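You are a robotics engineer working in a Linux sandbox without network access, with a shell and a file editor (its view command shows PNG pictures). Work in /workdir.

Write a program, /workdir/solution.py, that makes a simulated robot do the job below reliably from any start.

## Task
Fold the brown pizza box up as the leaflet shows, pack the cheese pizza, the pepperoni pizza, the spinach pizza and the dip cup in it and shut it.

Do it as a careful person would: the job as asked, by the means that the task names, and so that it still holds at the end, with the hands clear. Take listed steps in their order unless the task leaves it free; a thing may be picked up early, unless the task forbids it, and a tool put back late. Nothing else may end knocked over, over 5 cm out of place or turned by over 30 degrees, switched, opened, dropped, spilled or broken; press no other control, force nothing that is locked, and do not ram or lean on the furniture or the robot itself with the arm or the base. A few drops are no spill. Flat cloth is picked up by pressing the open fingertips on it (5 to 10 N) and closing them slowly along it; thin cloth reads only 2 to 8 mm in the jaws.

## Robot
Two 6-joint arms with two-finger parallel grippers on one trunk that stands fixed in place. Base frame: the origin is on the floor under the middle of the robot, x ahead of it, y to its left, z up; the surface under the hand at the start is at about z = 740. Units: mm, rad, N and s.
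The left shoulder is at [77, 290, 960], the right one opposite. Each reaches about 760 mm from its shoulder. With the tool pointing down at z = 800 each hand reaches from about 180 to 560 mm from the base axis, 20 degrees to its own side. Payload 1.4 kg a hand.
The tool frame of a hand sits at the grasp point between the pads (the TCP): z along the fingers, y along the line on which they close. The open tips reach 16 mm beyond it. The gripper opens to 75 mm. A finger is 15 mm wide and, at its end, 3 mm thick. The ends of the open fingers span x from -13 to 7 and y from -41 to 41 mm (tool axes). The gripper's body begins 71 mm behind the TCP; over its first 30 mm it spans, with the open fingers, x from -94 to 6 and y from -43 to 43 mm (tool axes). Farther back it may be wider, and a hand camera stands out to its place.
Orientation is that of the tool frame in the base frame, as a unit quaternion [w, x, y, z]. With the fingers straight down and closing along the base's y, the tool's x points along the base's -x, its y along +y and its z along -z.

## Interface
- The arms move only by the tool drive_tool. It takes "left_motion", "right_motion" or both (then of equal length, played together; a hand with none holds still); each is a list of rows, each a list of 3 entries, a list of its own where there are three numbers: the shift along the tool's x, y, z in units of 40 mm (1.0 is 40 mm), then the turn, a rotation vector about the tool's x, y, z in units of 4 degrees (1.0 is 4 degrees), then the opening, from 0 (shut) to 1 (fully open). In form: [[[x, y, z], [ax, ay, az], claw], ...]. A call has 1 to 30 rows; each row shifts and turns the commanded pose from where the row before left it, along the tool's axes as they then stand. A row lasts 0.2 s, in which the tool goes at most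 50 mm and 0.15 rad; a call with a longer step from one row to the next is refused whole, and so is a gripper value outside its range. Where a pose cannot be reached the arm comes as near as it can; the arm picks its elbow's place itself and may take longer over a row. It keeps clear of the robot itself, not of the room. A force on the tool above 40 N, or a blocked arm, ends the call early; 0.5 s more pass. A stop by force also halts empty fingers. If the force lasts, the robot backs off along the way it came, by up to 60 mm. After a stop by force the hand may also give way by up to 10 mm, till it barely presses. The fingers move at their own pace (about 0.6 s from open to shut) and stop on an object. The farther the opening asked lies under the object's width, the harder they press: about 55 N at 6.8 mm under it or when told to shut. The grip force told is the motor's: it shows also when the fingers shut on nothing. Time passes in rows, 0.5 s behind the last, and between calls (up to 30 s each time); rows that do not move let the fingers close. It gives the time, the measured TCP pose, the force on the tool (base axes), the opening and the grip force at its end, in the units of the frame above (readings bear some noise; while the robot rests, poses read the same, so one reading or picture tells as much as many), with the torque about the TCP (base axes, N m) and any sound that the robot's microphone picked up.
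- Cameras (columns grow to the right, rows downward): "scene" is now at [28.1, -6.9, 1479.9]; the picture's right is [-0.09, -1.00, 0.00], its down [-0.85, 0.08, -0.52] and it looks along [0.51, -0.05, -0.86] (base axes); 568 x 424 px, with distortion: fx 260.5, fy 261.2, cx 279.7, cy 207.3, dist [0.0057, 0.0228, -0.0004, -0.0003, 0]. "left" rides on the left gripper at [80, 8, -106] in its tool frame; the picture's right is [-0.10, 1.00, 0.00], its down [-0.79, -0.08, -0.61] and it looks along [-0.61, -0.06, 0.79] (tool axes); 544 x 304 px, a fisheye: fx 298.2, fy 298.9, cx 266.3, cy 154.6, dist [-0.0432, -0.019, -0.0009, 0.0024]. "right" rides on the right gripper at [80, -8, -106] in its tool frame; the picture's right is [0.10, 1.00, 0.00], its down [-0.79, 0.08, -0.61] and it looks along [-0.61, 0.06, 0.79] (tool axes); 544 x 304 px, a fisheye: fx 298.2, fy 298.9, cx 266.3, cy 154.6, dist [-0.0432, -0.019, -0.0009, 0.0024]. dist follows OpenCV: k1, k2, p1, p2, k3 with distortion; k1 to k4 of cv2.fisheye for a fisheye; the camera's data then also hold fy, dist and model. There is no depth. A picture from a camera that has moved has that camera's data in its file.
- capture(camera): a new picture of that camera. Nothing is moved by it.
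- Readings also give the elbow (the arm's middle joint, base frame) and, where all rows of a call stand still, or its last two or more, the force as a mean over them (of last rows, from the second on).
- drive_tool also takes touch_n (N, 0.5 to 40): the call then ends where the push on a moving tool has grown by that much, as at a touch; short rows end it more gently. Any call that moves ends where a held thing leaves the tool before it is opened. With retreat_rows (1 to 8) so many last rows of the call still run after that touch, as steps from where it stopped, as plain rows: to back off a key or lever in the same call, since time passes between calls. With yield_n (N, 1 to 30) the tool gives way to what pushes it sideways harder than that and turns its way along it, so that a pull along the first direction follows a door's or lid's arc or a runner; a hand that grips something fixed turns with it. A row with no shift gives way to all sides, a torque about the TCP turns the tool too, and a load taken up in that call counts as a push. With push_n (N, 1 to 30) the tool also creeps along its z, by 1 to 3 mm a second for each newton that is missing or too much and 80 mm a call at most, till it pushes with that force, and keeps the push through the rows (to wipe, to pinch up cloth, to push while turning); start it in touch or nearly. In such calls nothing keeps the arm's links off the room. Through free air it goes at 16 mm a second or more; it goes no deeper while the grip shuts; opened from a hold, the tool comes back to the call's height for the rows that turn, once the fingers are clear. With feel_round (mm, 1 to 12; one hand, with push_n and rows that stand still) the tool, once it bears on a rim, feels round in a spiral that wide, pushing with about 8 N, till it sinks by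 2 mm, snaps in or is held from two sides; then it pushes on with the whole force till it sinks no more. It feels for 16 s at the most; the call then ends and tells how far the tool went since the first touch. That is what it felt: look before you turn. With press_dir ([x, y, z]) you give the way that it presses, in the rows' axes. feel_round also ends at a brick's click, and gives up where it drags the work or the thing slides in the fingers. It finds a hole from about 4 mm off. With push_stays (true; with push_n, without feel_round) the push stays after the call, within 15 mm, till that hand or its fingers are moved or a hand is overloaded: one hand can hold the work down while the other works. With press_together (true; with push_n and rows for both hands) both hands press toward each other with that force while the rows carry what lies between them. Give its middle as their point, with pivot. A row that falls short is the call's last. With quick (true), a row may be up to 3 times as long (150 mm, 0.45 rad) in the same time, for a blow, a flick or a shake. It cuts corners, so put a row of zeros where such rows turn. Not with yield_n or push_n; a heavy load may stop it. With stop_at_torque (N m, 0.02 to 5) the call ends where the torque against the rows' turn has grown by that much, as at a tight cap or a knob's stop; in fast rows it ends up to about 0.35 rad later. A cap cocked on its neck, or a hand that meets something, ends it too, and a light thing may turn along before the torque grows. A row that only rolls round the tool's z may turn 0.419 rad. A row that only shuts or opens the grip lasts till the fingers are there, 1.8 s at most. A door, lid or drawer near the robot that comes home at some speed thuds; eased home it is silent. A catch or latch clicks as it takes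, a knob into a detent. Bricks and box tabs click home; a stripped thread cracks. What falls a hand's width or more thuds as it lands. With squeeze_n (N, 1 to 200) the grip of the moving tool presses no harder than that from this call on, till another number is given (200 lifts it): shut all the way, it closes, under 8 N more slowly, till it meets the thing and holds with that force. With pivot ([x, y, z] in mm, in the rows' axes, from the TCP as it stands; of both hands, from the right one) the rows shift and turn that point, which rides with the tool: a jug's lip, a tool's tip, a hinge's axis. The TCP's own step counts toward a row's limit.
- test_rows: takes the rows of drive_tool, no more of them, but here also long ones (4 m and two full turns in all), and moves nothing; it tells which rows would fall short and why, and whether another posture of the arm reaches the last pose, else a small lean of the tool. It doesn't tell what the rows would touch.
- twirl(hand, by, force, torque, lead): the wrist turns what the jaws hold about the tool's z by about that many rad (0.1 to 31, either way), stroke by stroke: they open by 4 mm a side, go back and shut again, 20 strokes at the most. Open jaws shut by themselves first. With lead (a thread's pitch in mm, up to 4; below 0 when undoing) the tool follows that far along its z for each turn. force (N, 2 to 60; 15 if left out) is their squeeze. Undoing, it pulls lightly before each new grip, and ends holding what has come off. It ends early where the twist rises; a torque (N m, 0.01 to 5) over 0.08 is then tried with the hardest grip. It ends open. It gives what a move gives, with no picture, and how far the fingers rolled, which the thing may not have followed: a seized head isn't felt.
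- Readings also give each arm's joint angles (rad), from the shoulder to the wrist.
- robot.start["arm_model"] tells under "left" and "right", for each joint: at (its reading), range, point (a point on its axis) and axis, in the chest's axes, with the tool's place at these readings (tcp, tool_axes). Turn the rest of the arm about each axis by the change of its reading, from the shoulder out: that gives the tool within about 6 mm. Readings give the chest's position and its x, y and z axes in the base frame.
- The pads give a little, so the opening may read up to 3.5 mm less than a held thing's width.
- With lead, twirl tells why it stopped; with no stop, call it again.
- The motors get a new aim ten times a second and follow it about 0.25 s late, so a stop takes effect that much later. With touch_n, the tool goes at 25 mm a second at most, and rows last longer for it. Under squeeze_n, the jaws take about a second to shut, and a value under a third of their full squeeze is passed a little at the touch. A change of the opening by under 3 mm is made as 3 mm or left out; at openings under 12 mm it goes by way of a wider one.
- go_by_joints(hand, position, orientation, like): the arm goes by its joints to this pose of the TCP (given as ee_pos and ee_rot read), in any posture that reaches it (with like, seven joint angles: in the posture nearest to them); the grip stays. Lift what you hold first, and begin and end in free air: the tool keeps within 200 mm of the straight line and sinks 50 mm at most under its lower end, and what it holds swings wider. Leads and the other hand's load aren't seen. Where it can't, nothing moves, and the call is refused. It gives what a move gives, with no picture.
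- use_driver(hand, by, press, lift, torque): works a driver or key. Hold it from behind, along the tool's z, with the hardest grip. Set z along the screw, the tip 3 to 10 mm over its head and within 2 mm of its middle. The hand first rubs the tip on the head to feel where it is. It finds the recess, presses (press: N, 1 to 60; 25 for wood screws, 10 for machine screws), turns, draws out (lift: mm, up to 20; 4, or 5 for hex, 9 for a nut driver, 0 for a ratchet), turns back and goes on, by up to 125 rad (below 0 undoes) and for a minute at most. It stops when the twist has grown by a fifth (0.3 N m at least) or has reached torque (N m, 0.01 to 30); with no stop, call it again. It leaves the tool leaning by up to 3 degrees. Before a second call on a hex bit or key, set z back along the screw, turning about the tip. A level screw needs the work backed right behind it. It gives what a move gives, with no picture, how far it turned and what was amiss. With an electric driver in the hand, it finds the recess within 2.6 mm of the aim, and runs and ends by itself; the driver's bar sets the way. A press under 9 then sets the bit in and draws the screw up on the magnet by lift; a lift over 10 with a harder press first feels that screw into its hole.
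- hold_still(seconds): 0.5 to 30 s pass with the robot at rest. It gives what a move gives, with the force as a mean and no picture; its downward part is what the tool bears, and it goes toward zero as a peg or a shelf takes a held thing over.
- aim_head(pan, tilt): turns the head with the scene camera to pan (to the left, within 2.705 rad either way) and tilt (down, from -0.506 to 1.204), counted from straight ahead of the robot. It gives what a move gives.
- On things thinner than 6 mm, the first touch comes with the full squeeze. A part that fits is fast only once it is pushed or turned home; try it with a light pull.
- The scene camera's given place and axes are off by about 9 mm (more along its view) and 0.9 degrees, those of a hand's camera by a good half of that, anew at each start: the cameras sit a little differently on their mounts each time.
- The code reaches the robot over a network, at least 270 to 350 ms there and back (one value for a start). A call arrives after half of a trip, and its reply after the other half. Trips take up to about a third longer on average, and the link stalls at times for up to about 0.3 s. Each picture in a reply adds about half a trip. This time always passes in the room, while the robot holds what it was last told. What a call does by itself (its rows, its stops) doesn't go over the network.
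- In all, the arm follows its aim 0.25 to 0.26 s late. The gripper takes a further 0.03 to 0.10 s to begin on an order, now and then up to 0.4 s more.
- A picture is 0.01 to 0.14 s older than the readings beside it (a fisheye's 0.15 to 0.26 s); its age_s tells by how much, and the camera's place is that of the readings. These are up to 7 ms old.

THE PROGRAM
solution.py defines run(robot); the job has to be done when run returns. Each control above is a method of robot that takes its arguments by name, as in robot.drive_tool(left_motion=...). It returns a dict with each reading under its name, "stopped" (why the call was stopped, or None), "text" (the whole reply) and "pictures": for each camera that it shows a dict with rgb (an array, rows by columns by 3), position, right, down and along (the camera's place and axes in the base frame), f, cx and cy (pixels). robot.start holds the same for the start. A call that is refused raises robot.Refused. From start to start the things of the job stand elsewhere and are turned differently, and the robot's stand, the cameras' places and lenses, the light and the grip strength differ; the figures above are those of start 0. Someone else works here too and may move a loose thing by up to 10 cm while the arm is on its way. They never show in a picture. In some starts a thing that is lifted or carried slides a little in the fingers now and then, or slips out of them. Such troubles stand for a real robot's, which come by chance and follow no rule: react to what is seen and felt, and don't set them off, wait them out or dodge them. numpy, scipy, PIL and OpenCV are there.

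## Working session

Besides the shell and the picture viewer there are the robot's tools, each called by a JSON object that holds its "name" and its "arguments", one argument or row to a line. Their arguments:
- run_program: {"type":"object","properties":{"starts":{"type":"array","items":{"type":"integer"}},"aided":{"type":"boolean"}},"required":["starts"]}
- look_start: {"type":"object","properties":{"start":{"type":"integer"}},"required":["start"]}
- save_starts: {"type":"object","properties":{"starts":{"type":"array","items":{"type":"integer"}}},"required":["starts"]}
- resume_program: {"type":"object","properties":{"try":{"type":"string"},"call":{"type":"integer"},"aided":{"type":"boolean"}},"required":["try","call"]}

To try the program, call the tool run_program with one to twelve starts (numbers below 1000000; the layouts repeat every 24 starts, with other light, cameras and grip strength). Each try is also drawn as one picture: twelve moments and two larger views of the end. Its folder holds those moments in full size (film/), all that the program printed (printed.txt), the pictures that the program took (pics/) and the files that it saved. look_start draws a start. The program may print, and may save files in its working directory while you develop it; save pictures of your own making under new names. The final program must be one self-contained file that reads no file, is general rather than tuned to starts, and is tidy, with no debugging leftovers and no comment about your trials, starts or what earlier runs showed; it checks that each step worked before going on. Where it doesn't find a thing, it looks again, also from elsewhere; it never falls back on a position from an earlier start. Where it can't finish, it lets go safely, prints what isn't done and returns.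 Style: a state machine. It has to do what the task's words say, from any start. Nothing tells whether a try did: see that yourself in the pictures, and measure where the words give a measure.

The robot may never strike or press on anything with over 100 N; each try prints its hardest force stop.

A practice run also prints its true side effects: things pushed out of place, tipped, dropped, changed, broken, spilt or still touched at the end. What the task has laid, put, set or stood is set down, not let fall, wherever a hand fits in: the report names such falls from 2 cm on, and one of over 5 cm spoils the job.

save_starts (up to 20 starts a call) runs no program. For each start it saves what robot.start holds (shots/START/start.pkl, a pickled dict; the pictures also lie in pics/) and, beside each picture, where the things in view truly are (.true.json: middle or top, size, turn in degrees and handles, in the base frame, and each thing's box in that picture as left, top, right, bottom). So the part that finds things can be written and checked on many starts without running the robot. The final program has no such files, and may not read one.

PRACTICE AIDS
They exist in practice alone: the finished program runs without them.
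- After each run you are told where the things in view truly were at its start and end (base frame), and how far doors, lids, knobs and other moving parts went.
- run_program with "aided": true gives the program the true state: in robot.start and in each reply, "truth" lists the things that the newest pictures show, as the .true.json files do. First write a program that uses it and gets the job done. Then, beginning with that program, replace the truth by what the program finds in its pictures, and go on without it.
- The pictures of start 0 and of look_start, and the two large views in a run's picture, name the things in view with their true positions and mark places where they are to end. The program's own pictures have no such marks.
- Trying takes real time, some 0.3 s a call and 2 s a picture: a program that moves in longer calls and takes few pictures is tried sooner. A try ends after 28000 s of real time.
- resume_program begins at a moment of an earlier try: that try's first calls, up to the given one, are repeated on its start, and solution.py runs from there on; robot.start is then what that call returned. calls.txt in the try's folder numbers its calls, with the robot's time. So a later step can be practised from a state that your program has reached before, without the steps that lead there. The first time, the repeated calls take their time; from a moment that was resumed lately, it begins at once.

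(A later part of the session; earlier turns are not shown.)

View /tmp/fin0.png

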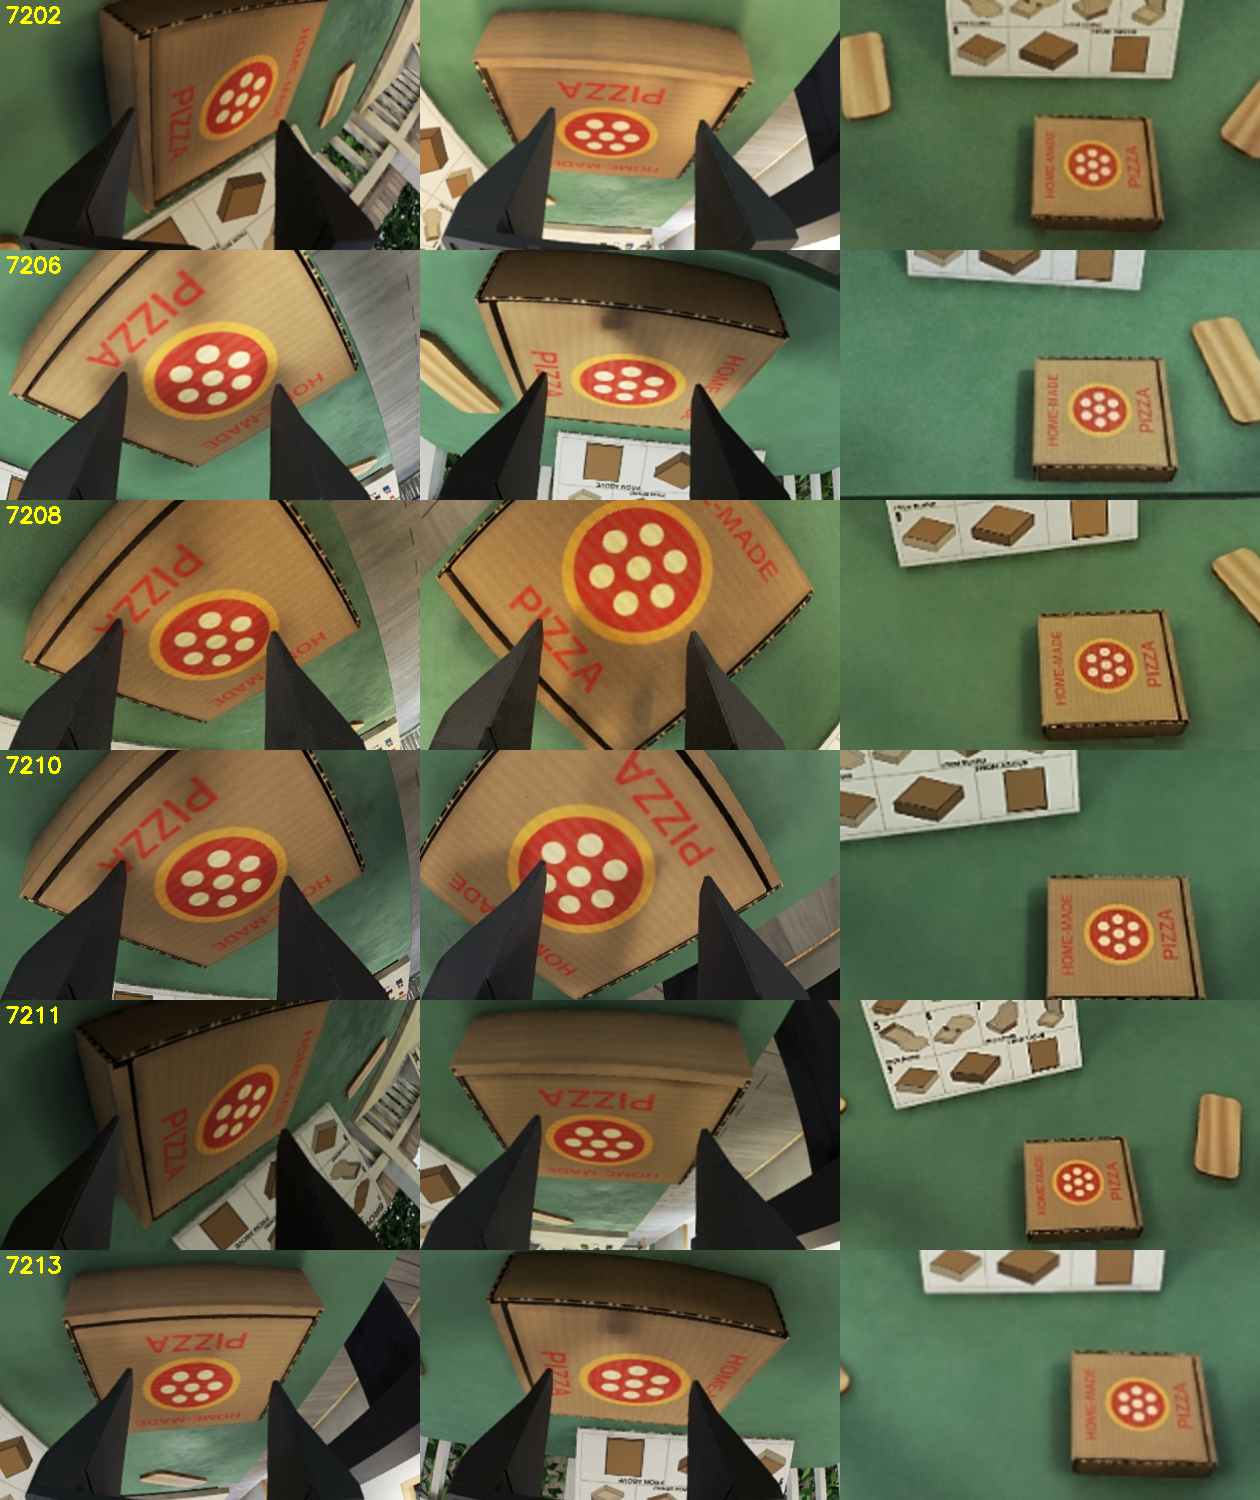

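View /tmp/fin1.png

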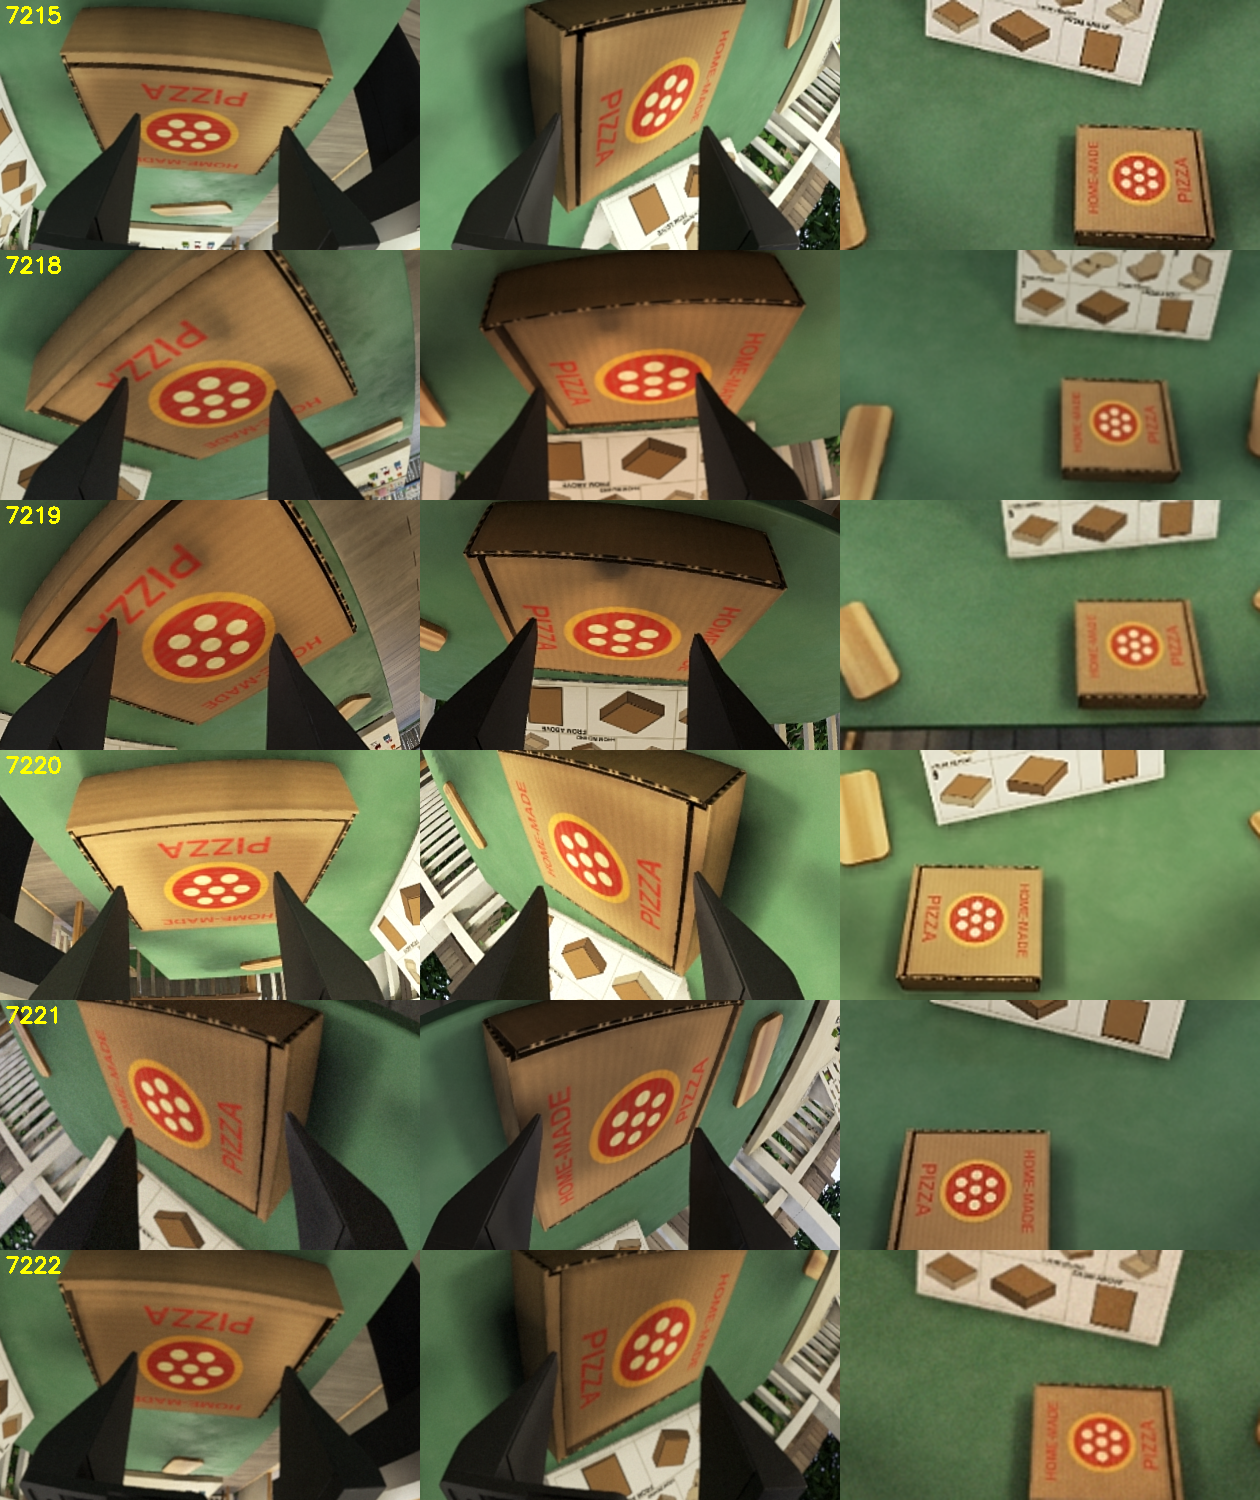

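```bash
cd /workdir; for s in 7211 7215 7221 7218 7213 7219 7220; do echo == $s; awk '/== seat/{f=1} f{print} /== (ear|shift)/{if(f)exit}' runs/101_start$s/detail.txt | grep -v -E 'fit|place|whereabouts' | cut -c1-150 | head -16; done
```

```text
== 7211
#371 == seat t=1111
#373 land r aim [  0.  -88.5  57. ] off [-0.9 -1.1  1.2] f [0. 0. 0.] load [ 0.9  0.6 -3.4] F [ 0.4 -0.7  2.1] w 59.5 
#374 land r aim [  0.  -88.5  51. ] off [-0.8 -1.5  1.5] f [0. 0. 0.] load [ 1.   0.9 -4.1] F [-0.2 -0.7  1.8] w 59.5 
#375 land r aim [  0.  -88.5  49.3] off [-1.4 -1.1  1.6] f [0. 0. 0.] load [ 1.1  0.6 -4.5] F [-0.3 -0.5  3.7] w 59.5 
#376 land r aim [  0.  -88.5  47.6] off [-1.4 -1.   2.9] f [0. 0. 0.] load [ 1.8  0.9 -8.3] F [-1.3  0.   7.4] w 59.5 
#377 press r aim [ -0.  -88.5  50.6] off [-7.5 -3.  -5.2] f [  0.   0. -32.] load [ -1.3  -0.2 -19.6] F [ 1.1 -0.3 27. ] w 59.2 
#378 bear_down r aim [ -0.  -88.5  46.6] off [-8.1 -2.7 -3.6] f [  0.   0. -32.] load [ -0.5  -0.1 -23.9] F [ 4.8 -0.7 32.6] w 59.2 
#379 bear_down r aim [ -0.  -88.5  44.8] off [-8.1 -2.9 -2. ] f [  0.   0. -32.] load [  0.1   0.2 -28.2] F [ 5.1  1.4 35.3] w 59.2 
#380 let_up r aim [ -0.  -88.5  74.8] off [-0.2 -0.1 -3.5] f [0. 0. 0.] load [-1.6 -0.7  9.2] F [-0.4 -0.8 -1.7] w 59.5 
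#382 == ear t=1138
== 7215
#324 == seat t=964
#326 land r aim [ -0.  -88.5  57. ] off [-1.1 -3.1  2.4] f [0. 0. 0.] load [ 0.9  1.4 -6.8] F [-0.4  0.3  1.3] w 59.8 
#327 land r aim [ -0.  -88.5  51. ] off [-1.3 -2.9  2. ] f [0. 0. 0.] load [ 0.8  1.3 -5.8] F [-0.8 -0.4  2.6] w 59.8 
#328 land r aim [ -0.  -88.5  49.3] off [-0.9 -2.7  2.1] f [0. 0. 0.] load [ 0.8  1.2 -6.1] F [0.  0.3 2.7] w 59.8 
#329 land r aim [ -0.  -88.5  47.6] off [-1.8 -2.4  2.4] f [0. 0. 0.] load [ 1.   1.1 -6.9] F [-0.5 -1.   2.2] w 59.8 
#330 land r aim [ -0.  -88.5  45.9] off [-1.7 -2.4  3.3] f [0. 0. 0.] load [ 1.2  1.1 -9.3] F [-1.1 -0.1  6.6] w 59.8 
#331 press r aim [ -0.  -88.5  49.4] off [-5.7 -3.2 -3.2] f [  0.   0. -32.] load [ -0.3   0.5 -24.8] F [ 3.5  0.3 25.1] w 59.8 click, click
#332 bear_down r aim [ -0.  -88.5  45.8] off [-7.3 -3.8 -1.9] f [  0.   0. -32.] load [  0.2   0.7 -28.6] F [ 4.7 -0.4 28.9] w 59.8 
#333 bear_down r aim [ -0.  -88.5  44.2] off [-7.6 -3.8 -1.5] f [  0.   0. -32.] load [  0.3   0.7 -29.4] F [ 6.1 -0.2 31.6] w 59.8 
#334 let_up r aim [ -0.  -88.5  74.2] off [-0.2 -2.2 -0.9] f [0. 0. 0.] load [-0.2  0.9  1.9] F [ 0.8 -0.5 -2.8] w 59.8 
#336 == ear t=993
== 7221
#325 == seat t=964
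#327 land l aim [ -0.  -88.5  57. ] off [-2.5 -3.3  2.1] f [0. 0. 0.] load [ 0.6  1.3 -6.4] F [-1.1 -0.7  1. ] w 59.5 
#328 land l aim [ -0.  -88.5  51. ] off [-1.7 -1.7  2.6] f [0. 0. 0.] load [ 0.7  0.9 -7.3] F [-0.  -0.8  2.3] w 59.5 
#329 land l aim [ -0.  -88.5  49.3] off [-1.6 -1.9  2.4] f [0. 0. 0.] load [ 0.6  0.9 -6.8] F [ 0.2 -0.2  1.6] w 59.5 
#330 land l aim [ -0.  -88.5  47.6] off [-1.8 -2.   2.8] f [0. 0. 0.] load [ 0.8  1.  -8.2] F [0.6 0.3 6.7] w 59.5 
#331 press l aim [ -0.  -88.5  50.5] off [-5.9 -3.2 -3.5] f [  0.   0. -32.] load [ -0.    0.3 -24.6] F [ 4.7  0.4 27.8] w 59.2 
#332 bear_down l aim [ -0.  -88.5  47.6] off [-6.9 -3.9 -3.2] f [  0.   0. -32.] load [  0.1   0.4 -25.6] F [ 1.9 -0.5 29.6] w 59.4 
#333 bear_down l aim [ -0.  -88.5  45.4] off [-7.  -4.4 -1.6] f [  0.   0. -32.] load [  0.4   0.8 -30.1] F [ 0.6 -0.  33.2] w 59.4 
#334 let_up l aim [ -0.  -88.5  75.4] off [-0.9 -1.3 -2.8] f [0. 0. 0.] load [-0.3  0.2  6.4] F [-0.1 -0.2 -3.3] w 59.5 
#336 == ear t=991
== 7218
#324 == seat t=946
#326 land r aim [  0.  -88.5  57. ] off [-0.3 -1.3  0.1] f [0. 0. 0.] load [ 0.3  0.6 -0.5] F [-0.2  0.6  2.1] w 60.0 
#327 land r aim [  0.  -88.5  51. ] off [-0.9 -1.3  1.2] f [0. 0. 0.] load [ 0.4  0.5 -3.3] F [-0.6 -0.7  3. ] w 60.0 
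#328 land r aim [  0.  -88.5  49.3] off [-1.3 -1.4  1.1] f [0. 0. 0.] load [ 0.5  0.6 -3.3] F [ 0.6 -1.5  6.3] w 60.0 
#329 press r aim [ -0.  -88.5  50.5] off [-5.9 -1.8 -4.9] f [  0.   0. -32.] load [ -0.5   0.3 -20.8] F [-0.8 -0.6 26. ] w 59.8 
#330 bear_down r aim [ -0.  -88.5  46.5] off [-7.4 -2.2 -3.5] f [  0.   0. -32.] load [  0.1   0.4 -24.9] F [ 0.6 -0.2 31.3] w 59.8 
#331 bear_down r aim [ -0.  -88.5  44.6] off [-7.5 -2.3 -1.8] f [  0.   0. -32.] load [  0.5   0.5 -29.2] F [ 0.8 -0.2 34.4] w 59.8 
#332 let_up r aim [ -0.  -88.5  74.6] off [-0.5 -0.6 -3.6] f [0. 0. 0.] load [-1.2  0.   9.1] F [ 1.9  1.  -4.2] w 60.0 
#334 == ear t=972
== 7213
#345 == seat t=1008
#347 land r aim [  0.  -88.5  57. ] off [-0.5 -0.7 -1.4] f [0. 0. 0.] load [-0.   0.2  2.9] F [ 0.3 -0.6  2.6] w 59.8 
#348 land r aim [  0.  -88.5  51. ] off [-0.9 -0.8 -0.7] f [0. 0. 0.] load [0.3 0.3 1. ] F [ 0.4 -0.8  3.9] w 59.8 
#349 land r aim [  0.  -88.5  49.3] off [-1.  -0.9  0.5] f [0. 0. 0.] load [ 0.6  0.4 -1.8] F [ 0.3 -1.   8.3] w 59.8 
#350 press r aim [ -0.  -88.5  49.9] off [-5.7 -1.4 -4.9] f [  0.   0. -32.] load [ -0.4   0.1 -21.7] F [-0.1 -0.7 26.2] w 59.7 
#351 bear_down r aim [ -0.  -88.5  45.9] off [-6.8 -1.6 -3.3] f [  0.   0. -32.] load [  0.2   0.2 -25.7] F [ 2.1 -1.3 29.5] w 59.7 
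#352 bear_down r aim [ -0.  -88.5  43.7] off [-7.2 -2.1 -1.5] f [  0.   0. -32.] load [  0.5   0.4 -29.8] F [ 2.4  0.1 34.2] w 59.7 
#353 let_up r aim [ -0.  -88.5  73.7] off [-2.1 -1.  -4.6] f [0. 0. 0.] load [-0.7  0.1 10.4] F [ 0.6  0.8 -3.2] w 59.8 
#355 == ear t=1034
== 7219
#448 == seat t=1282
#450 land r aim [  0.  -88.5  57. ] off [-1.  -0.4  0.8] f [0. 0. 0.] load [ 0.5  0.2 -2.8] F [ 0.7 -0.6  2.6] w 60.0 
#451 land r aim [  0.  -88.5  51. ] off [-0.7 -0.4  1.1] f [0. 0. 0.] load [ 0.5  0.3 -3.8] F [-0.2 -0.6  2.6] w 60.0 
#452 land r aim [  0.  -88.5  49.3] off [-1.6 -0.2  1.3] f [0. 0. 0.] load [ 0.6  0.2 -4.3] F [-0.7 -0.7  3.6] w 60.0 
#453 land r aim [  0.  -88.5  47.6] off [-1.5 -1.   2.5] f [0. 0. 0.] load [ 0.9  0.6 -8.1] F [-4.3 -1.   6.7] w 60.0 click, click
#454 press r aim [ -0.1 -88.5  50.2] off [-6.2 -1.7 -3.7] f [  0.   0. -32.] load [ -0.    0.1 -22.9] F [ 3.5  1.2 27.1] w 60.0 
#455 bear_down r aim [ -0.1 -88.5  46.7] off [-7.3 -1.9 -2.7] f [  0.   0. -32.] load [  0.2   0.2 -26. ] F [ 3.9  0.7 30.7] w 59.8 
#456 bear_down r aim [ -0.1 -88.5  44.9] off [-7.4 -2.2 -1.2] f [  0.   0. -32.] load [  0.4   0.5 -30.4] F [ 2.3  1.  32.8] w 59.8 
#457 let_up r aim [ -0.1 -88.5  74.9] off [-0.2 -1.3 -3.1] f [0. 0. 0.] load [-0.5  0.3  7.8] F [ 0.2  0.2 -2.4] w 60.0 
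#459 == ear t=1310
== 7220
#391 == seat t=1129
#393 land l aim [ -0.  -88.5  57. ] off [-1.6 -0.3  2.6] f [0. 0. 0.] load [ 0.7  0.  -6.6] F [ 0.2 -0.2  2.6] w 59.5 
#394 land l aim [ -0.  -88.5  51. ] off [-1.   0.3  3.1] f [0. 0. 0.] load [ 0.9 -0.  -7.9] F [-0.3 -0.2  3.1] w 59.5 
#395 land l aim [ -0.  -88.5  49.3] off [-1.1  0.2  3.7] f [0. 0. 0.] load [ 1.1  0.  -9.3] F [ 0.3 -0.5  3. ] w 59.5 
#396 land l aim [ -0.  -88.5  47.6] off [-1.3  0.3  3.2] f [0. 0. 0.] load [ 1.  -0.1 -8.2] F [ 1.4 -0.   3.7] w 59.5 
#397 land l aim [ -0.  -88.5  45.9] off [-1.3  0.1  4.4] f [0. 0. 0.] load [  1.3   0.1 -11.1] F [-2.9 -2.1  8.1] w 59.5 click, click
#398 press l aim [ -0.  -88.5  50.3] off [-5.8 -0.7 -3.9] f [  0.   0. -32.] load [ -0.3  -0.6 -24.1] F [ 2.4  1.5 24.7] w 59.3 
#399 bear_down l aim [ -0.  -88.5  46.5] off [-7.1 -1.  -3.7] f [  0.   0. -32.] load [  0.   -0.5 -25.1] F [ 3.6  1.6 29.3] w 59.3 
#400 bear_down l aim [ -0.  -88.5  44.1] off [-7.5 -1.  -1.8] f [  0.   0. -32.] load [  0.5  -0.4 -29.6] F [ 0.1 -1.  30.4] w 59.3 
#401 let_up l aim [ -0.  -88.5  74.1] off [-0.4  0.8 -1.6] f [0. 0. 0.] load [-0.4 -0.5  3.4] F [ 1.4  1.2 -3.6] w 59.5 
#403 == ear t=1157
```

```bash
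cd /workdir; cat src/e_rig.py | sed -n 1,392p
```

```text
# ---------------------------------------------------------------- the robot

@dataclass(frozen=True)
class Aim:
    """Where a point of the tool is truly to be, how the tool is to stand, its opening, the force that the point is to exert
    and the most that the jaws may press. A springy force is one that has to suit the card's stiffness.
    At an exact aim, what the arm falls short by is made up for."""
    point: np.ndarray
    R: np.ndarray
    grip: float = 0.
    tip: np.ndarray = field(default_factory=TIPS.copy)
    force: np.ndarray = field(default_factory=V(0, 0, 0).copy)
    squeeze: float = 25.
    springy: bool = False
    exact: bool = False

    def but(self, **changes):
        return replace(self, **changes)

    def shifted(self, by, **changes):
        return replace(self, point=self.point + by, **changes)

    def by_tip(self, tip):
        """The same pose, told by another point of the tool."""
        return replace(self, point=self.point + self.R @ (tip - self.tip), tip=tip)

    def steps_to(self, other, n):
        return [self.towards(other, (k + 1) / n) for k in range(n)]

    def towards(self, other, share):
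        mix = lambda a, b: a + (b - a) * share
        return Aim(mix(self.point, other.point), rotmat(rotvec(other.R @ self.R.T) * share) @ self.R, mix(self.grip, other.grip),
                   mix(self.tip, other.tip), mix(self.force, other.force), other.squeeze, other.springy)


class Hand:
    """One arm with what is known of its errors: joints (6, degrees), place (3) and the camera's turn on its mount (3)."""

    def __init__(self, name, start):
        self.name = name
        self.arm = Arm(1 if name == 'left' else -1)
        self.errors = np.zeros(12)
        self.read(start)
        self.lens, (p, R) = View(start['pictures'][name]), self.arm.pose(self.q)
        self.mount = R.T @ (self.lens.p - p), R.T @ self.lens.R
        self.shift, self.cargo = np.zeros(3), None
        self.sent, self.aim = self.q, self.now(grip=1.)

    def read(self, reply):
        if self.name + '_ee_pos' in reply:
            R = Rotation.from_quat(np.roll(reply[self.name + '_ee_rot'], -1)).as_matrix()
            self.q = self.arm.joints(V(*reply[self.name + '_ee_pos']), R)
            self.force, self.width = V(*reply[self.name + '_force']), reply[self.name + '_width']

    def revise(self, errors):
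        """Takes on new errors; the aim is then where the same command truly leads."""
        q = self.joints(self.aim.point, self.aim.R, self.aim.tip)
        self.errors = errors
        p, R = self.true_pose(q)
        self.aim = self.aim.but(point=p + R @ self.aim.tip, R=R)

    def true_pose(self, q):
        p, R = self.arm.pose(q + np.radians(self.errors[:6]))
        return p + self.errors[6:9], R

    def now(self, tip=TIPS, grip=None):
        """Where the hand truly is."""
        p, R = self.true_pose(self.q)
        return Aim(p + R @ tip, R, self.aim.grip if grip is None else grip, tip)

    def joints(self, point, R, tip):
        """The readings at which the tool truly stands so."""
        return self.arm.joints(point - R @ tip - self.errors[6:9], R) - np.radians(self.errors[:6])

    def command(self, aim):
        """The joints to ask for: beyond the aim by as much as they give way under its force."""
        q = self.joints(aim.point, aim.R, aim.tip)
        return q + aim.force @ self.arm.jacobian(q, aim.point)[:3] / 1000 / STIFFNESS

    def load(self):
        """The force that the steered point exerts, from how far the joints give way."""
        friction = V(.5, 1.5, 1.2, .14, .12, .07)
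        levers = self.arm.jacobian(self.q, self.now(self.aim.tip).point)[:3].T / 1000
        return np.linalg.lstsq(levers / friction[:, None], STIFFNESS * (self.sent - self.q) / friction, rcond=None)[0]

    def balls(self, q, grip, table):
        """The balls of GUARD, where the robot takes them to be, or those of another table, where they truly are."""
        grip = self.cargo.width / 75 if self.cargo else grip
        if table is GUARD:
            return self.arm.balls(q, grip, table)
        centres, radii = self.arm.balls(q + np.radians(self.errors[:6]), grip, table)
        return centres + self.errors[6:9], radii

    def ends(self, q, grip):
        """The balls of the fingertips and of what they hold."""
        p, R = self.true_pose(q)
        return joined(self.balls(q, grip, ENDS), *[self.cargo.balls(p + R @ PADS)] if self.cargo else [])

    def sweep(self, aims):
        """What the robot keeps clear for this hand through these aims."""
        balls = [self.balls(q, aim.grip, GUARD) for aim in aims for q in (self.command(aim), self.joints(aim.point, aim.R, aim.tip))]
        return np.array([centres for centres, _ in balls]), balls[0][1]

    def lens_at(self, aim):
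        """A view, for its geometry alone, as this hand would have it at that aim."""
        self.lens.p, self.lens.R = aim.point + aim.R @ (self.mount[0] - aim.tip), aim.R @ self.mount[1]
        return self.lens

    def place_camera(self, view):
        """Sets a view of this hand where its camera truly is; gives how it depends on the errors."""
        q = self.arm.joints(*self.carrier(view))
        p, R = self.true_pose(q)
        R = R @ rotmat(np.radians(self.errors[9:]))
        view.p, view.R = p + R @ (self.mount[0] + self.shift), R @ self.mount[1]
        return self.dependence(q)

    def dependence(self, q):
        """How the camera's place (mm) and turn (degrees) depend on the errors."""
        p, R = self.true_pose(q)
        lever = R @ self.mount[0]
        by_joints = self.arm.jacobian(q, p + lever) * np.repeat([np.pi / 180, 1], 3)[:, None]
        return np.c_[by_joints, np.eye(6, 3), np.r_[np.radians(np.cross(R.T, lever).T), R]]

    def carrier(self, view):
        """The pose that the tool read when a view was taken."""
        R = view.given[1] @ self.mount[1].T
        return view.given[0] - R @ self.mount[0], R

    def camera_shift(self, view):
        view.p, view.R = view.given
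        return view.camera_shift(*self.carrier(view))


class Rig:
    """Moves the hands and takes pictures. Each picture of the box refines, in one Kalman filter, the errors of both arms (12 each),
    those of the scene camera (6) and the box's place (3)."""

    def __init__(self, robot):
        self.robot = robot
        self.hands = [Hand(name, robot.start) for name in HANDS]
        self.box, self.clicks, self.failures, self.chance = None, 0, 0, np.random.default_rng(0)
        self.table_edge, self.leaflet = 200., np.full(Plan.GRID.shape[1], 600.)
        self.boards, self.feet, self.outcomes = np.zeros((0, 3)), {}, [{}]
        self.forget()

    def forget(self):
        """Starts the filter anew."""
        self.doubt = np.diag(np.r_[np.tile([.7, 1, 1.2, 2.5, 2.5, 2.5, 7, 6, 4, .4, .4, .4], 2), 9, 9, 10, .8, .8, .8, 0, 0, 0] ** 2)
        self.scene_errors = np.zeros(6)
        for hand in self.hands:
            hand.revise(np.zeros(12))

    def other(self, hand):
        return self.hands[1 - self.hands.index(hand)]

    def note(self, reply):
        for hand in self.hands:
            hand.read(reply)
        self.clicks += str(reply.get('heard')).count('click')
        return reply

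    def expect(self, names, *outcomes):
        """Notes how these creases may stand after the next step, if not as now. The last outcome is the most in the way."""
        self.outcomes = [dict(zip(names, angles)) for angles in ([self.box.angles[name] for name in names], *outcomes)]

    def assume(self):
        self.box = self.box and self.box.folded(self.outcomes[-1])

    # Motion

    def play(self, paths, still=0, **options):
        """Plays equally long lists of (joints, opening), one for each hand that moves. The robot stops where card that lay
        between the fingers leaves them; that matters only to a hand that carries."""
        if min(slack(q) for path in paths.values() for q, _ in path) < -21:
            raise Trouble('a pose is out of reach')
        rows, steps = {hand: [] for hand in paths}, []
        for index, step in enumerate(zip(*(path + path[-1:] * still for path in paths.values()))):
            ends = [hand.arm.pose(np.array([hand.sent, q])) for hand, (q, _) in zip(paths, step)]
            n = int(max(max(norm(p[1] - p[0]) / 45, norm(rotvec(R[0].T @ R[1])) / .14) for p, R in ends)) + 1
            steps += [index] * n
            for hand, (q, grip) in zip(paths, step):
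                p, R = hand.arm.pose(np.linspace(hand.sent, q, n + 1))
                rows[hand] += [[(R[k].T @ (p[k + 1] - p[k]) / 40).round(9).tolist(),
                                (np.degrees(rotvec(R[k].T @ R[k + 1])) / 4).round(9).tolist(),
                                float(np.clip(grip, 0, 1))] for k in range(n)]
                hand.sent = q
        for first in range(0, len(steps), 30):
            motions = {hand.name + '_motion': part[first:first + 30] for hand, part in rows.items()}
            reply = self.note(self.robot.drive_tool(**motions, **options))
            if reply['stopped'] or 'short' in reply['text']:
                for hand in paths:
                    hand.sent, hand.aim = hand.q, hand.now(grip=hand.width / 75)
                row = re.search(r'row (\d+).*held thing', reply['stopped'] or '')
                if not row or any(hand.cargo for hand in paths):
                    raise Trouble(f'a move ended early: {reply["stopped"] or re.search(".*short.*", reply["text"])[0]}')
                say('goes on after', reply['stopped'])
                rest = {hand: path[min(steps[first + int(row[1]) - 1], len(path) - 1):] for hand, path in paths.items()}
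                return self.play(rest, still, **options)

    def follow(self, plans, speed=20., still=1, **options):
        """Takes each hand along straight lines through its aims; speed is in mm a row."""
        paths, last = {hand: [] for hand in plans}, {hand: hand.aim.by_tip(aims[0].tip) for hand, aims in plans.items()}
        for step in zip(*plans.values()):
            n = int(max(max(norm(b.point - a.point) / speed, norm(rotvec(a.R.T @ b.R)) / .12, norm(b.force - a.force) / 4)
                        for a, b in zip(last.values(), step)) - 1e-6) + 1
            for hand, goal in zip(plans, step):
                paths[hand] += [(hand.command(aim), aim.grip) for aim in last[hand].steps_to(goal, n)]
                last[hand] = goal
        self.play(paths, still, **options)
        for hand, aim in last.items():
            hand.aim = aim

    def move(self, hand, *aims, **options):
        self.follow({hand: aims}, **options)

    def wait(self, seconds):
        self.note(self.robot.hold_still(seconds=seconds))

    def obstacles(self, *boxes):
        """Balls all over the box, as it stands or in each of these states, the boards and the things to be packed."""
        things = [thing.balls(foot + Z * thing.height / 2) for thing, foot in self.feet.items()]
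        return joined((self.boards + Z * BOARD / 3, BOARD * 2 / 3), *things, *(box.balls for box in boxes or [self.box] if box))

    def before_leaflet(self, points):
        return np.interp(points[..., 1], Plan.GRID[0, :, 1], self.leaflet) - points[..., 0]

    def clearance(self, hand, q, grip, obstacles, least_slack=1):
        """The least gap of the hand, but for its fingertips, to the robot's body, the table, the leaflet and the obstacles."""
        centres, radii = hull = hand.balls(q, grip, HULL)
        height = centres[..., 2] - TABLE
        leaflet = np.maximum(self.before_leaflet(centres) + .2 * height, height - 300)
        gaps = np.minimum(body_gap(hand.arm.balls(q, grip, GUARD[:19])) - 8, (np.minimum(height, leaflet) - radii).min(-1))
        return np.where(slack(q) > least_slack, np.minimum(gaps, gap(hull, obstacles)), -999)

    def rise(self, hand, aim, height, drift):
        """Joints on the way from an aim up to that height of the fingertips, and at last aside by the drift.
        The hand draws in where reach ends, and leans where the wrist's range does."""
        climb = max(height - aim.by_tip(TIPS).point[2], 0)
        inward, way, drawn = unit((hand.arm.base - aim.point) * [1, 1, 0]), [], 0
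        for share in np.linspace(0, 1, int((climb + norm(drift)) / 20) + 2):
            point = aim.point + share * climb * Z + share ** 2 * drift
            while not (q := hand.joints(point + drawn * inward, aim.R, aim.tip))[2] > LOWEST[2] and drawn < 120:
                drawn += 2
            way.append(np.clip(q, LOWEST + .05 * share, HIGHEST - .05 * share))
        return np.array(way)

    def room(self, hand, q, grip, obstacles):
        """The least gap of the hand, with its fingertips and what they hold, to the obstacles and to the other arm."""
        other = self.other(hand)
        return np.min([self.clearance(hand, q, grip, obstacles, -3), gap(hand.ends(q, grip), obstacles) - 2,
                       gap(hand.balls(q, grip, GUARD), other.balls(other.sent, other.aim.grip, GUARD)) - 14], 0)

    def route(self, hand, goal):
        """The joints of a way through free air to the goal, the index at which the opening changes, and its least gap.
        It tries plain ways first, the lowest first, and then any."""
        side, obstacles, chance, best = hand.arm.side, self.obstacles(), np.random.default_rng(0), (None, 0, -np.inf)

        def room_from_end(way, grip):
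            gaps = self.room(hand, way, grip, obstacles)
            return (gaps + 5 + max(3 - gaps[0], 0) * np.maximum(1 - np.arange(len(way)) / 4, 0)).min()

        plain = sorted(itertools.product((50, 70, 90, 115, 160, 220, 270), (0, .15, .3, .5)), key=lambda way: way[0] + 400 * way[1])
        for k in range(len(plain) + 250):
            if k < len(plain):
                heights, swing, drifts = plain[k][:1] * 2, plain[k][1], np.zeros((2, 3))
            else:
                heights, swing, drifts = 40 + 240 * chance.random(2) ** 2, chance.random() / 2, chance.normal(0, 60, (2, 3)) * [1, 1, 0]
            up, down = (self.rise(hand, aim, TABLE + height, drift) for aim, height, drift in zip((hand.aim, goal), heights, drifts))
            ends = [q + np.eye(6)[0] * side * np.clip(.8 - side * q[0], 0, swing) for q in (up[-1], down[-1])]
            across = np.r_[np.linspace(up[-1], ends[0], 5), np.linspace(*ends, 24)[1:-1], np.linspace(ends[1], down[-1], 5)]
            if not np.isfinite(across).all():
                continue
            least = min(self.room(hand, across, goal.grip, obstacles).min(), hand.ends(across, goal.grip)[0][..., 2].min() - TABLE - 30)
            if least > best[2] + 1:
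                least = min(least, room_from_end(up, hand.aim.grip), room_from_end(down, goal.grip))
            if least > best[2] + 1:
                best = np.r_[up, across[1:-1], down[::-1]], len(up), least
            if best[2] > (7 if k < len(plain) else 3):
                break
        return best

    def lowered(self, hand, way):
        """The same way, but no higher than need be, so that a thing that slips out of the fingers does not fall far."""
        p, R = hand.arm.pose(np.concatenate([np.linspace(a, b, 3, endpoint=False) for a, b in zip(way, way[1:])] + [way[-1:]]))
        drops = np.arange(0, 120, 4)
        q = np.nan_to_num(hand.arm.joints(p[:, None] - drops[:, None] * Z, R[:, None]))
        free = (self.room(hand, q, 0, self.obstacles()) > 9) & (hand.ends(q, 0)[0][..., 2].min(-1) > TABLE + 32) & (slack(q) > 2)
        drop = drops[np.maximum(free.cumprod(1).sum(1) - 1, 0)]
        drop[[0, -1]] = 0
        apart = abs(np.arange(len(p))[:, None] - np.arange(len(p)))
        drop = (drop + cdist(p[:, :2], p[:, :2]) * 1.5 + apart * .3 + p[:, 2:] - p[:, 2]).min(1)
        return hand.arm.joints(p - np.maximum(drop, 0)[:, None] * Z, R)

    def travel(self, hand, goal, **options):
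        """Goes up, across and down to the goal, gently at both ends, and slowly and low with a thing in the fingers."""
        way, turn, least = self.route(hand, goal)
        if least < -3:
            raise Trouble(f'no free way for the {hand.name} hand')
        way, pace = (self.lowered(hand, way), .45) if hand.cargo else (way, 1)
        p, R = hand.arm.pose(way)
        lengths = np.maximum(norm(np.diff(p, axis=0)) / 40, norm(rotvec(R[1:] @ R[:-1].transpose(0, 2, 1))) / .13) / pace
        marks = np.r_[0, np.cumsum(lengths + 1e-6)]
        n = int(marks[-1]) + 4
        steps = np.minimum(np.minimum(np.arange(1, n + 1) / 2, np.arange(n, 0, -1) / 4), 1)
        path = [(V(*(np.interp(at, marks, joint) for joint in way.T)), hand.aim.grip if at < marks[turn - 1] - 1e-3 else goal.grip)
                for at in np.cumsum(steps) / steps.sum() * marks[-1]]
        self.play({hand: path}, still=2, **options)
        hand.aim = goal

    def park(self, hand, afresh=False):
        """Takes a hand out to its side; afresh also makes the robot's command and this one agree again."""
        goal = Aim(V(300, 550 * hand.arm.side, 940), frame(-Z, -X), 1.)
        if norm(hand.aim.point - goal.point) > 25:
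            self.travel(hand, goal)
        if afresh:
            hand.sent = hand.command(goal)
            p, R = hand.arm.pose(hand.sent)
            orientation = np.roll(Rotation.from_matrix(R).as_quat(), 1)
            self.note(self.robot.go_by_joints(hand=hand.name, position=p.tolist(), orientation=orientation.tolist()))

    def withdraw(self):
        """Ends whatever the hands were doing: they let go, draw back along their fingers and park."""
        self.assume()
        for hand in sorted(self.hands, key=lambda hand: (hand.aim.force[2] < -8, -hand.now().point[2])):
            free = hand.now(grip=max(hand.aim.grip, min(hand.width / 75 + .2, 1)))
            ways = [free.shifted(way * 35) for way in (-free.R[:, 2], Z, 0 * Z)]
            hand.cargo = None
            for _ in range(3):
                try:
                    self.move(hand, free, free, next((aim for aim in ways if slack(hand.command(aim)) > -5), free), speed=8)
                    self.park(hand, afresh=True)
                    break
                except (Trouble, self.robot.Refused):
                    free = hand.now()
                    ways = [free.shifted(Z * up) for up in (70, 30, 0)]

    # Pictures

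    def view(self, hand=None):
        """A new picture from a hand, or from the scene camera, with how its place depends on the filter's state."""
        name = hand.name if hand else 'scene'
        view = View(self.note(self.robot.capture(camera=name))['pictures'][name])
        view.depends = np.zeros((6, len(self.doubt)))
        if hand:
            first = 12 * self.hands.index(hand)
            view.given = view.p, view.R
            view.depends[:, first:first + 12] = hand.place_camera(view)
        else:
            view.p, view.R = view.p + self.scene_errors[:3], rotmat(np.radians(self.scene_errors[3:])) @ view.R
            view.depends[:, 24:30] = np.eye(6)
        view.noise = np.diag(np.repeat([1.2, .3] if hand else [3, .3], 3) ** 2)
        return view

    def unsettle(self, mm, degrees):
        """Notes that the box may have moved by about so much."""
        self.doubt[30:, 30:] += np.diag(V(mm, mm, degrees) ** 2)

    def fit(self, view, skip=(), least=.6, earlier=(), bold=1):
        """Refines the state by a view of the box, but for the panels to skip, and keeps earlier views true to it.
        Tells whether the box is there as thought."""
        H = view.depends.copy()
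        H[:3, 30:] = -np.c_[X, Y, np.radians(np.cross(Z, view.p - self.box.centre))]
        H[5, 32] = -1
        expected, box, place = H @ self.doubt @ H.T + view.noise, self.box, (view.p, view.R)
        far = 2.5 * view.f[0] * (np.sqrt(expected[0, 0] + expected[1, 1]) / (view.p[2] - TABLE) + np.radians(np.sqrt(expected[5, 5])) / 2)
        share, move, left = view.register(box, expected, skip, [r for r in (48, 32, 20, 12, 7, 4, 3) if r <= max(far * bold, 7)], bold)
        view.share = share
        if share < least:
            view.p, view.R = place
            return False
        self.correct(H, expected, move, left)
        for each in (view, *earlier):
            each.anchor(box, self.box)
        return True

    def felt(self, hand, height):
        """Refines the state by a touch of the steered point at a known height."""
        point, H, first = hand.now(hand.aim.tip).point, np.zeros((1, len(self.doubt))), 12 * self.hands.index(hand)
        H[0, first:first + 9] = *np.radians(hand.arm.jacobian(hand.q, point)[2]), *Z
        if abs(height - point[2]) < 6:
            self.correct(H, H @ self.doubt @ H.T + 1, V(height - point[2]), 0)

    def correct(self, H, expected, found, left):
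        gain = self.doubt @ H.T @ np.linalg.inv(expected)
        change = gain @ found
        self.doubt = self.doubt - gain @ (expected - left) @ gain.T
        for hand, part in zip(self.hands, (change[:12], change[12:24])):
            hand.revise(hand.errors + part)
        self.scene_errors = self.scene_errors + change[24:30]
        self.box = self.box.moved(*(self.box.centre[:2] + change[30:32]), self.box.yaw + change[32])
```

```bash
cd /workdir; cat dev/slips.py; ls runs | sed 's/_.*//' | sort -u | tail -25 | tr '\n' ' '; PAT='far side' python3 dev/slips.py 097 | head -40
```

```text
import re,glob,sys,numpy as np
rows=[]
for d in sorted(glob.glob('/workdir/runs/*_start*')):
    r=int(d.split('/')[-1][:3])
    if r<int(sys.argv[1]) or (len(sys.argv)>2 and r>int(sys.argv[2])): continue
    try: T=open(d+'/detail.txt').read(); Pr=open(d+'/printed.txt').read()
    except: continue
    parts=re.split(r'^#(\d+) == (\w+) t=\d+\n',T,flags=re.M); prev=parts[0]
    for n,kind,body in zip(parts[1::3],parts[2::3],parts[3::3]):
        fits=re.findall(r'fit \w+ [\d.]+ \[([^\]]*)\]',prev); pl=re.findall(r'place \[[^\]]*\] \d+ \d+ ([\d.]+)',prev); prev+=body
        m=re.search(r'team ([\d.]+) (\w+) \[([^\]]*)\] \[([^\]]*)\] holder \[([^\]]*)\]',body)
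        if kind not in('wing','side','flap') or not m or not fits: continue
        c=np.array(fits[-1].split(),float); p=np.array(m[3].split(),float); z=np.array(m[4].split(','),float)
        h=m[2][0]; L=[l for l in body.split('\n') if re.match(rf'#\d+ (land|bend) {h} ',l)]
        def g(l,k): return np.array(re.search(rf' {k} \[([^\]]*)\]',l)[1].split(),float)
        land=[l for l in L if ' land ' in l]; B=[l for l in L if ' bend ' in l]
        res=re.search(rf'\[{n} {kind}\](.*?)(?=\n\[|\Z)',Pr,re.S); res=res[1].strip().replace('\n',' ') if res else ''
        got=re.search(r'got (\S+)',res); slip='slipped' in res or 'ended early' in res
        name=kind if kind=='flap' else ('far ' if p[0]>0 else 'near ')+kind
        mode='pry' if land else 'hang' if p[2]<0 else 'up'
        rows.append((name,mode,d.split('/')[-1].replace('_start',':'),n,h,round(c[0]+p[0]),round(c[1]),round(p[1]),z.tolist(),float(pl[-1]) if pl else 0,round(g(land[-1],'F')[2]) if land else '',round(np.linalg.norm(g(B[1],'f')[:2])) if land and len(B)>1 else '',len(B),'SLIP' if slip else 'ok',got[1] if got else ''))
import collections
S=collections.defaultdict(lambda:[0,0])
for r in rows: S[r[:2]][r[-2]=='SLIP']+=1
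print(dict(S))
import os
for r in sorted(rows):
    if re.search(os.environ.get('PAT','xxx'),r[0]+' '+r[1]): print(*r)
if os.environ.get('COMP'):
    exec(open('/workdir/dev/off.py').read()); out=collections.defaultdict(list)
    for r in rows:
        arm=Arm(1 if r[4]=='l' else -1); z=unit(V(*r[8])); lid=-1 if r[6]>0 else 1
        o=Y*lid if r[0]=='flap' else X if r[0][0]=='f' else -X; p=V(r[5] if r[0]!='flap' else r[5],r[6]+lid*r[7],742)
        best=None
        for s in (1,-1):
            y=unit(s*o-z*(z@o)*s); R=np.c_[np.cross(y,z),y,z]; q=arm.joints(p,R,) if 0 else arm.joints(p-R@V(4,37.5*s,16),R)
            if best is None or slack(q)>best[0]: best=slack(q),q
        J=arm.jacobian(best[1],p)[:3]; C=(J/STIFFNESS)@J.T/1000
        out[r[0],r[1],'same' if (r[4]=='l')==(lid>0) else 'opp'].append((-o@C@-o,Z@C@-o,Z@C@Z,r[-2]=='SLIP'))
    for k,v in sorted(out.items()):
        v=np.array(v); print(k,len(v),'slips',int(v[:,3].sum()),'cxx',np.percentile(v[:,0],(0,50,100)).round(1),'czx',np.percentile(v[:,1],(0,50,100)).round(1),'czz',np.percentile(v[:,2],(0,50,100)).round(1))
077 078 079 080 081 082 083 084 085 086 087 088 089 090 091 092 093 094 095 096 097 098 099 100 101 {('far side', 'pry'): [23, 9], ('near side', 'hang'): [14, 0], ('flap', 'pry'): [24, 0], ('far wing', 'pry'): [24, 2], ('far wing', 'up'): [4, 4], ('near wing', 'hang'): [14, 0], ('flap', 'up'): [23, 1], ('near side', 'pry'): [10, 1], ('near wing', 'pry'): [8, 10], ('near wing', 'up'): [4, 2], ('far side', 'up'): [1, 0]}
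far side pry 097:2400 67 r 544 -92 -60 [-0.19, 0.48, -0.86] 282.0 6 23 14 ok 93/94
far side pry 097:2402 67 r 546 -86 -60 [-0.19, 0.48, -0.86] 226.0 6 23 14 ok 93/95
far side pry 097:2405 103 r 546 -78 -60 [-0.19, 0.47, -0.86] 322.0 5 26 14 ok 93/94
far side pry 097:2405 68 r 543 -76 -60 [-0.2, 0.47, -0.86] 322.0 7 24 8 SLIP 6/5
far side pry 097:2406 68 r 534 -45 -60 [-0.19, -0.02, -0.98] 330.0 6 23 14 ok 93/93
far side pry 097:2408 212 r 536 -86 -30 [-0.19, 0.48, -0.86] 282.0 6 23 14 ok 95/94
far side pry 097:2409 69 r 553 -100 -30 [-0.19, 0.48, -0.86] 330.0 6 24 14 ok 91/92
far side pry 097:2411 404 r 545 -65 -60 [-0.21, 0.47, -0.86] 274.0 6 24 14 ok 88/89
far side pry 097:2412 87 r 535 -83 -30 [-0.19, 0.25, -0.95] 278.0 8 23 14 ok 93/93
far side pry 097:2414 86 r 524 -80 -60 [-0.19, 0.25, -0.95] 270.0 7 23 14 ok 89/90
far side pry 097:2420 87 l 540 54 -60 [-0.18, -0.48, -0.86] 226.0 6 23 14 ok 94/94
far side pry 097:2422 66 r 546 -80 0 [-0.19, 0.48, -0.86] 234.0 5 23 14 ok 94/94
far side pry 097:2423 89 r 529 -80 -60 [-0.19, 0.26, -0.95] 274.0 5 23 14 ok 88/89
far side pry 101:7202 68 r 547 -84 -60 [-0.19, 0.48, -0.86] 222.0 6 23 14 ok 94/94
far side pry 101:7206 66 r 539 -46 -60 [-0.19, -0.02, -0.98] 330.0 6 23 14 ok 95/94
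far side pry 101:7208 66 r 542 -87 -30 [-0.19, 0.48, -0.86] 286.0 6 23 14 ok 94/95
far side pry 101:7210 88 r 556 -80 -60 [-0.19, 0.48, -0.86] 230.0 8 23 14 ok 93/93
far side pry 101:7211 101 r 544 -66 -60 [-0.21, 0.47, -0.86] 274.0 8 28 8 SLIP 10/10
far side pry 101:7211 177 r 529 -62 -60 [-0.19, 0.25, -0.95] 278.0 9 19 14 ok 88/88
far side pry 101:7211 69 r 546 -71 -30 [-0.21, 0.47, -0.86] 278.0 5 23 8 SLIP 1/0
far side pry 101:7213 108 r 551 -132 0 [-0.19, 0.48, -0.86] 230.0 6 28 8 SLIP 2/3
far side pry 101:7213 143 r 558 -129 -30 [-0.19, 0.48, -0.86] 230.0 6 19 14 ok 95/94
far side pry 101:7215 108 r 550 -159 30 [-0.19, 0.48, -0.86] 226.0 7 23 14 ok 95/94
far side pry 101:7218 106 r 564 -150 0 [-0.19, 0.48, -0.86] 234.0 7 23 14 ok 96/95
far side pry 101:7219 126 r 544 -158 0 [-0.19, 0.48, -0.86] 330.0 5 20 8 SLIP 1/0
far side pry 101:7219 163 r 546 -158 0 [-0.19, 0.48, -0.86] 334.0 6 24 8 SLIP 1/0
far side pry 101:7219 221 r 521 -150 0 [-0.19, -0.02, -0.98] 334.0 7 20 8 SLIP 1/1
far side pry 101:7219 256 r 518 -149 -30 [-0.19, -0.02, -0.98] 331.59999999999997 7 23 14 ok 94/94
far side pry 101:7220 148 l 530 44 -60 [-0.19, -0.48, -0.86] 226.0 7 28 3 SLIP 54/52
far side pry 101:7220 88 l 548 55 -60 [-0.17, -0.48, -0.86] 226.0 6 24 8 SLIP 3/4
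far side pry 101:7221 109 l 526 81 0 [-0.19, -0.48, -0.86] 286.0 6 19 14 ok 88/89
far side pry 101:7222 68 r 547 -78 0 [-0.19, 0.48, -0.86] 234.0 6 23 14 ok 94/94
far side up 101:7220 180 l 523 52 -60 [-0.19, -0.26, -0.95] 226.0   11 ok 97/96
```

```bash
cd /workdir; cat dev/x.sh; for a in "7219 126 163" "7219 256 290" "7211 69 101" "7213 108 143" "7220 88 127" "7220 148 180"; do set -- $a; echo == $a; W=150 dev/x.sh 101_start$1 $2 $3 | grep -E ' (bend|land|team) |team' | cut -c1-150| head -24; done
```

```text
#!/bin/bash
# x.sh run from to : working lines, no holder
awk -F'[# ]' -v a=$2 -v b=$3 '$2>=a && $2<=b' /workdir/runs/$1/detail.txt | grep -v "fit \|whereab\|withdraw\|let_up\|look_from\|press \|bear_down\|{}" | grep -v "bend .*f \[[^]]*-\(27\|20\|18\|16\|15\)\. *\] load" | awk '/ land /{l=$0; next} {if(l){print l; l=""} print}' | sed "s/TRUE \[[^]]*\] [0-9]* //; s/\[ */[/g; s/  */ /g; s/\. / /g; s/\.\]/]/g; s/ \]/]/g; s/ bend / /; s/ aim / /; s/-0 /0 /g; s/'//g; s/ {.*chee.*//; s/ w [0-9.]* *$//" | cut -c1-${W:-150}
== 7219 126 163
#126 team 6.7 right [148 0 0] [-0.19, 0.48, -0.86] holder [-20 60 3] [0.17, -0.52, -0.84]
#140 land r [148 0.1 -4.4] off [-0.7 -1.3 5.1] f [0 0 0] load [0.6 1.4 -4.7] F [-5.7 -0.6 5.2]
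#163 team 10.0 right [148 0 0] [-0.19, 0.48, -0.86] holder [-20 60 3] [0.17, -0.52, -0.84]
== 7219 256 290
#256 team 7.7 right [148 -30 0] [-0.19, -0.02, -0.98] holder [10 0 3] [0.17, -0.52, -0.84]
#270 land r [148 -30 -6.1] off [-0.8 0.2 4.7] f [0 0 0] load [0.4 1.1 -5.9] F [-5.9 -0.4 6.6]
== 7211 69 101
#69 team 4.5 right [148 -30 0] [-0.21, 0.47, -0.86] holder [-35 20 3] [0.33, -0.17, -0.93]
#78 land r [147.9 -29.9 -2.7] off [-1.1 -2.1 3.4] f [0 0 0] load [1.3 1.5 -3.7] F [1.8 0.6 5.3]
#101 team 6.1 right [148 -60 0] [-0.21, 0.47, -0.86] holder [-35 0 3] [0.33, -0.17, -0.93]
== 7213 108 143
#108 team 8.2 right [148 0 0] [-0.19, 0.48, -0.86] holder [-20 60 3] [0.17, -0.52, -0.84]
#120 land r [147.9 0.1 -2.7] off [0.3 -1.6 3.2] f [0 0 0] load [0.7 1.2 -2.9] F [5.8 -0.5 6.5]
#143 team 7.2 right [148 -30 0] [-0.19, 0.48, -0.86] holder [-35 0 3] [0.17, -0.52, -0.84]
== 7220 88 127
#88 team 4.9 left [148 -60 0] [-0.17, -0.48, -0.86] holder [-35 0 3] [0.52, 0.17, -0.84]
#104 land l [147.9 -60 -7.8] off [-0.6 -1.9 5.2] f [0 0 0] load [1 1.8 -6.2] F [-5.1 -2 6.2]
== 7220 148 180
#148 team 6.2 left [148 -60 0] [-0.19, -0.48, -0.86] holder [-35 0 3] [0.52, 0.17, -0.84]
#162 land l [148 -60 -6.1] off [0 -2.2 4.9] f [0 0 0] load [0.9 2 -6.6] F [-8.8 -3 7.2]
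#180 team 4.0 left [135 -60 28.5] [-0.19, -0.26, -0.95] holder [-35 -60 3] [0.48, 0.25, -0.84]
```

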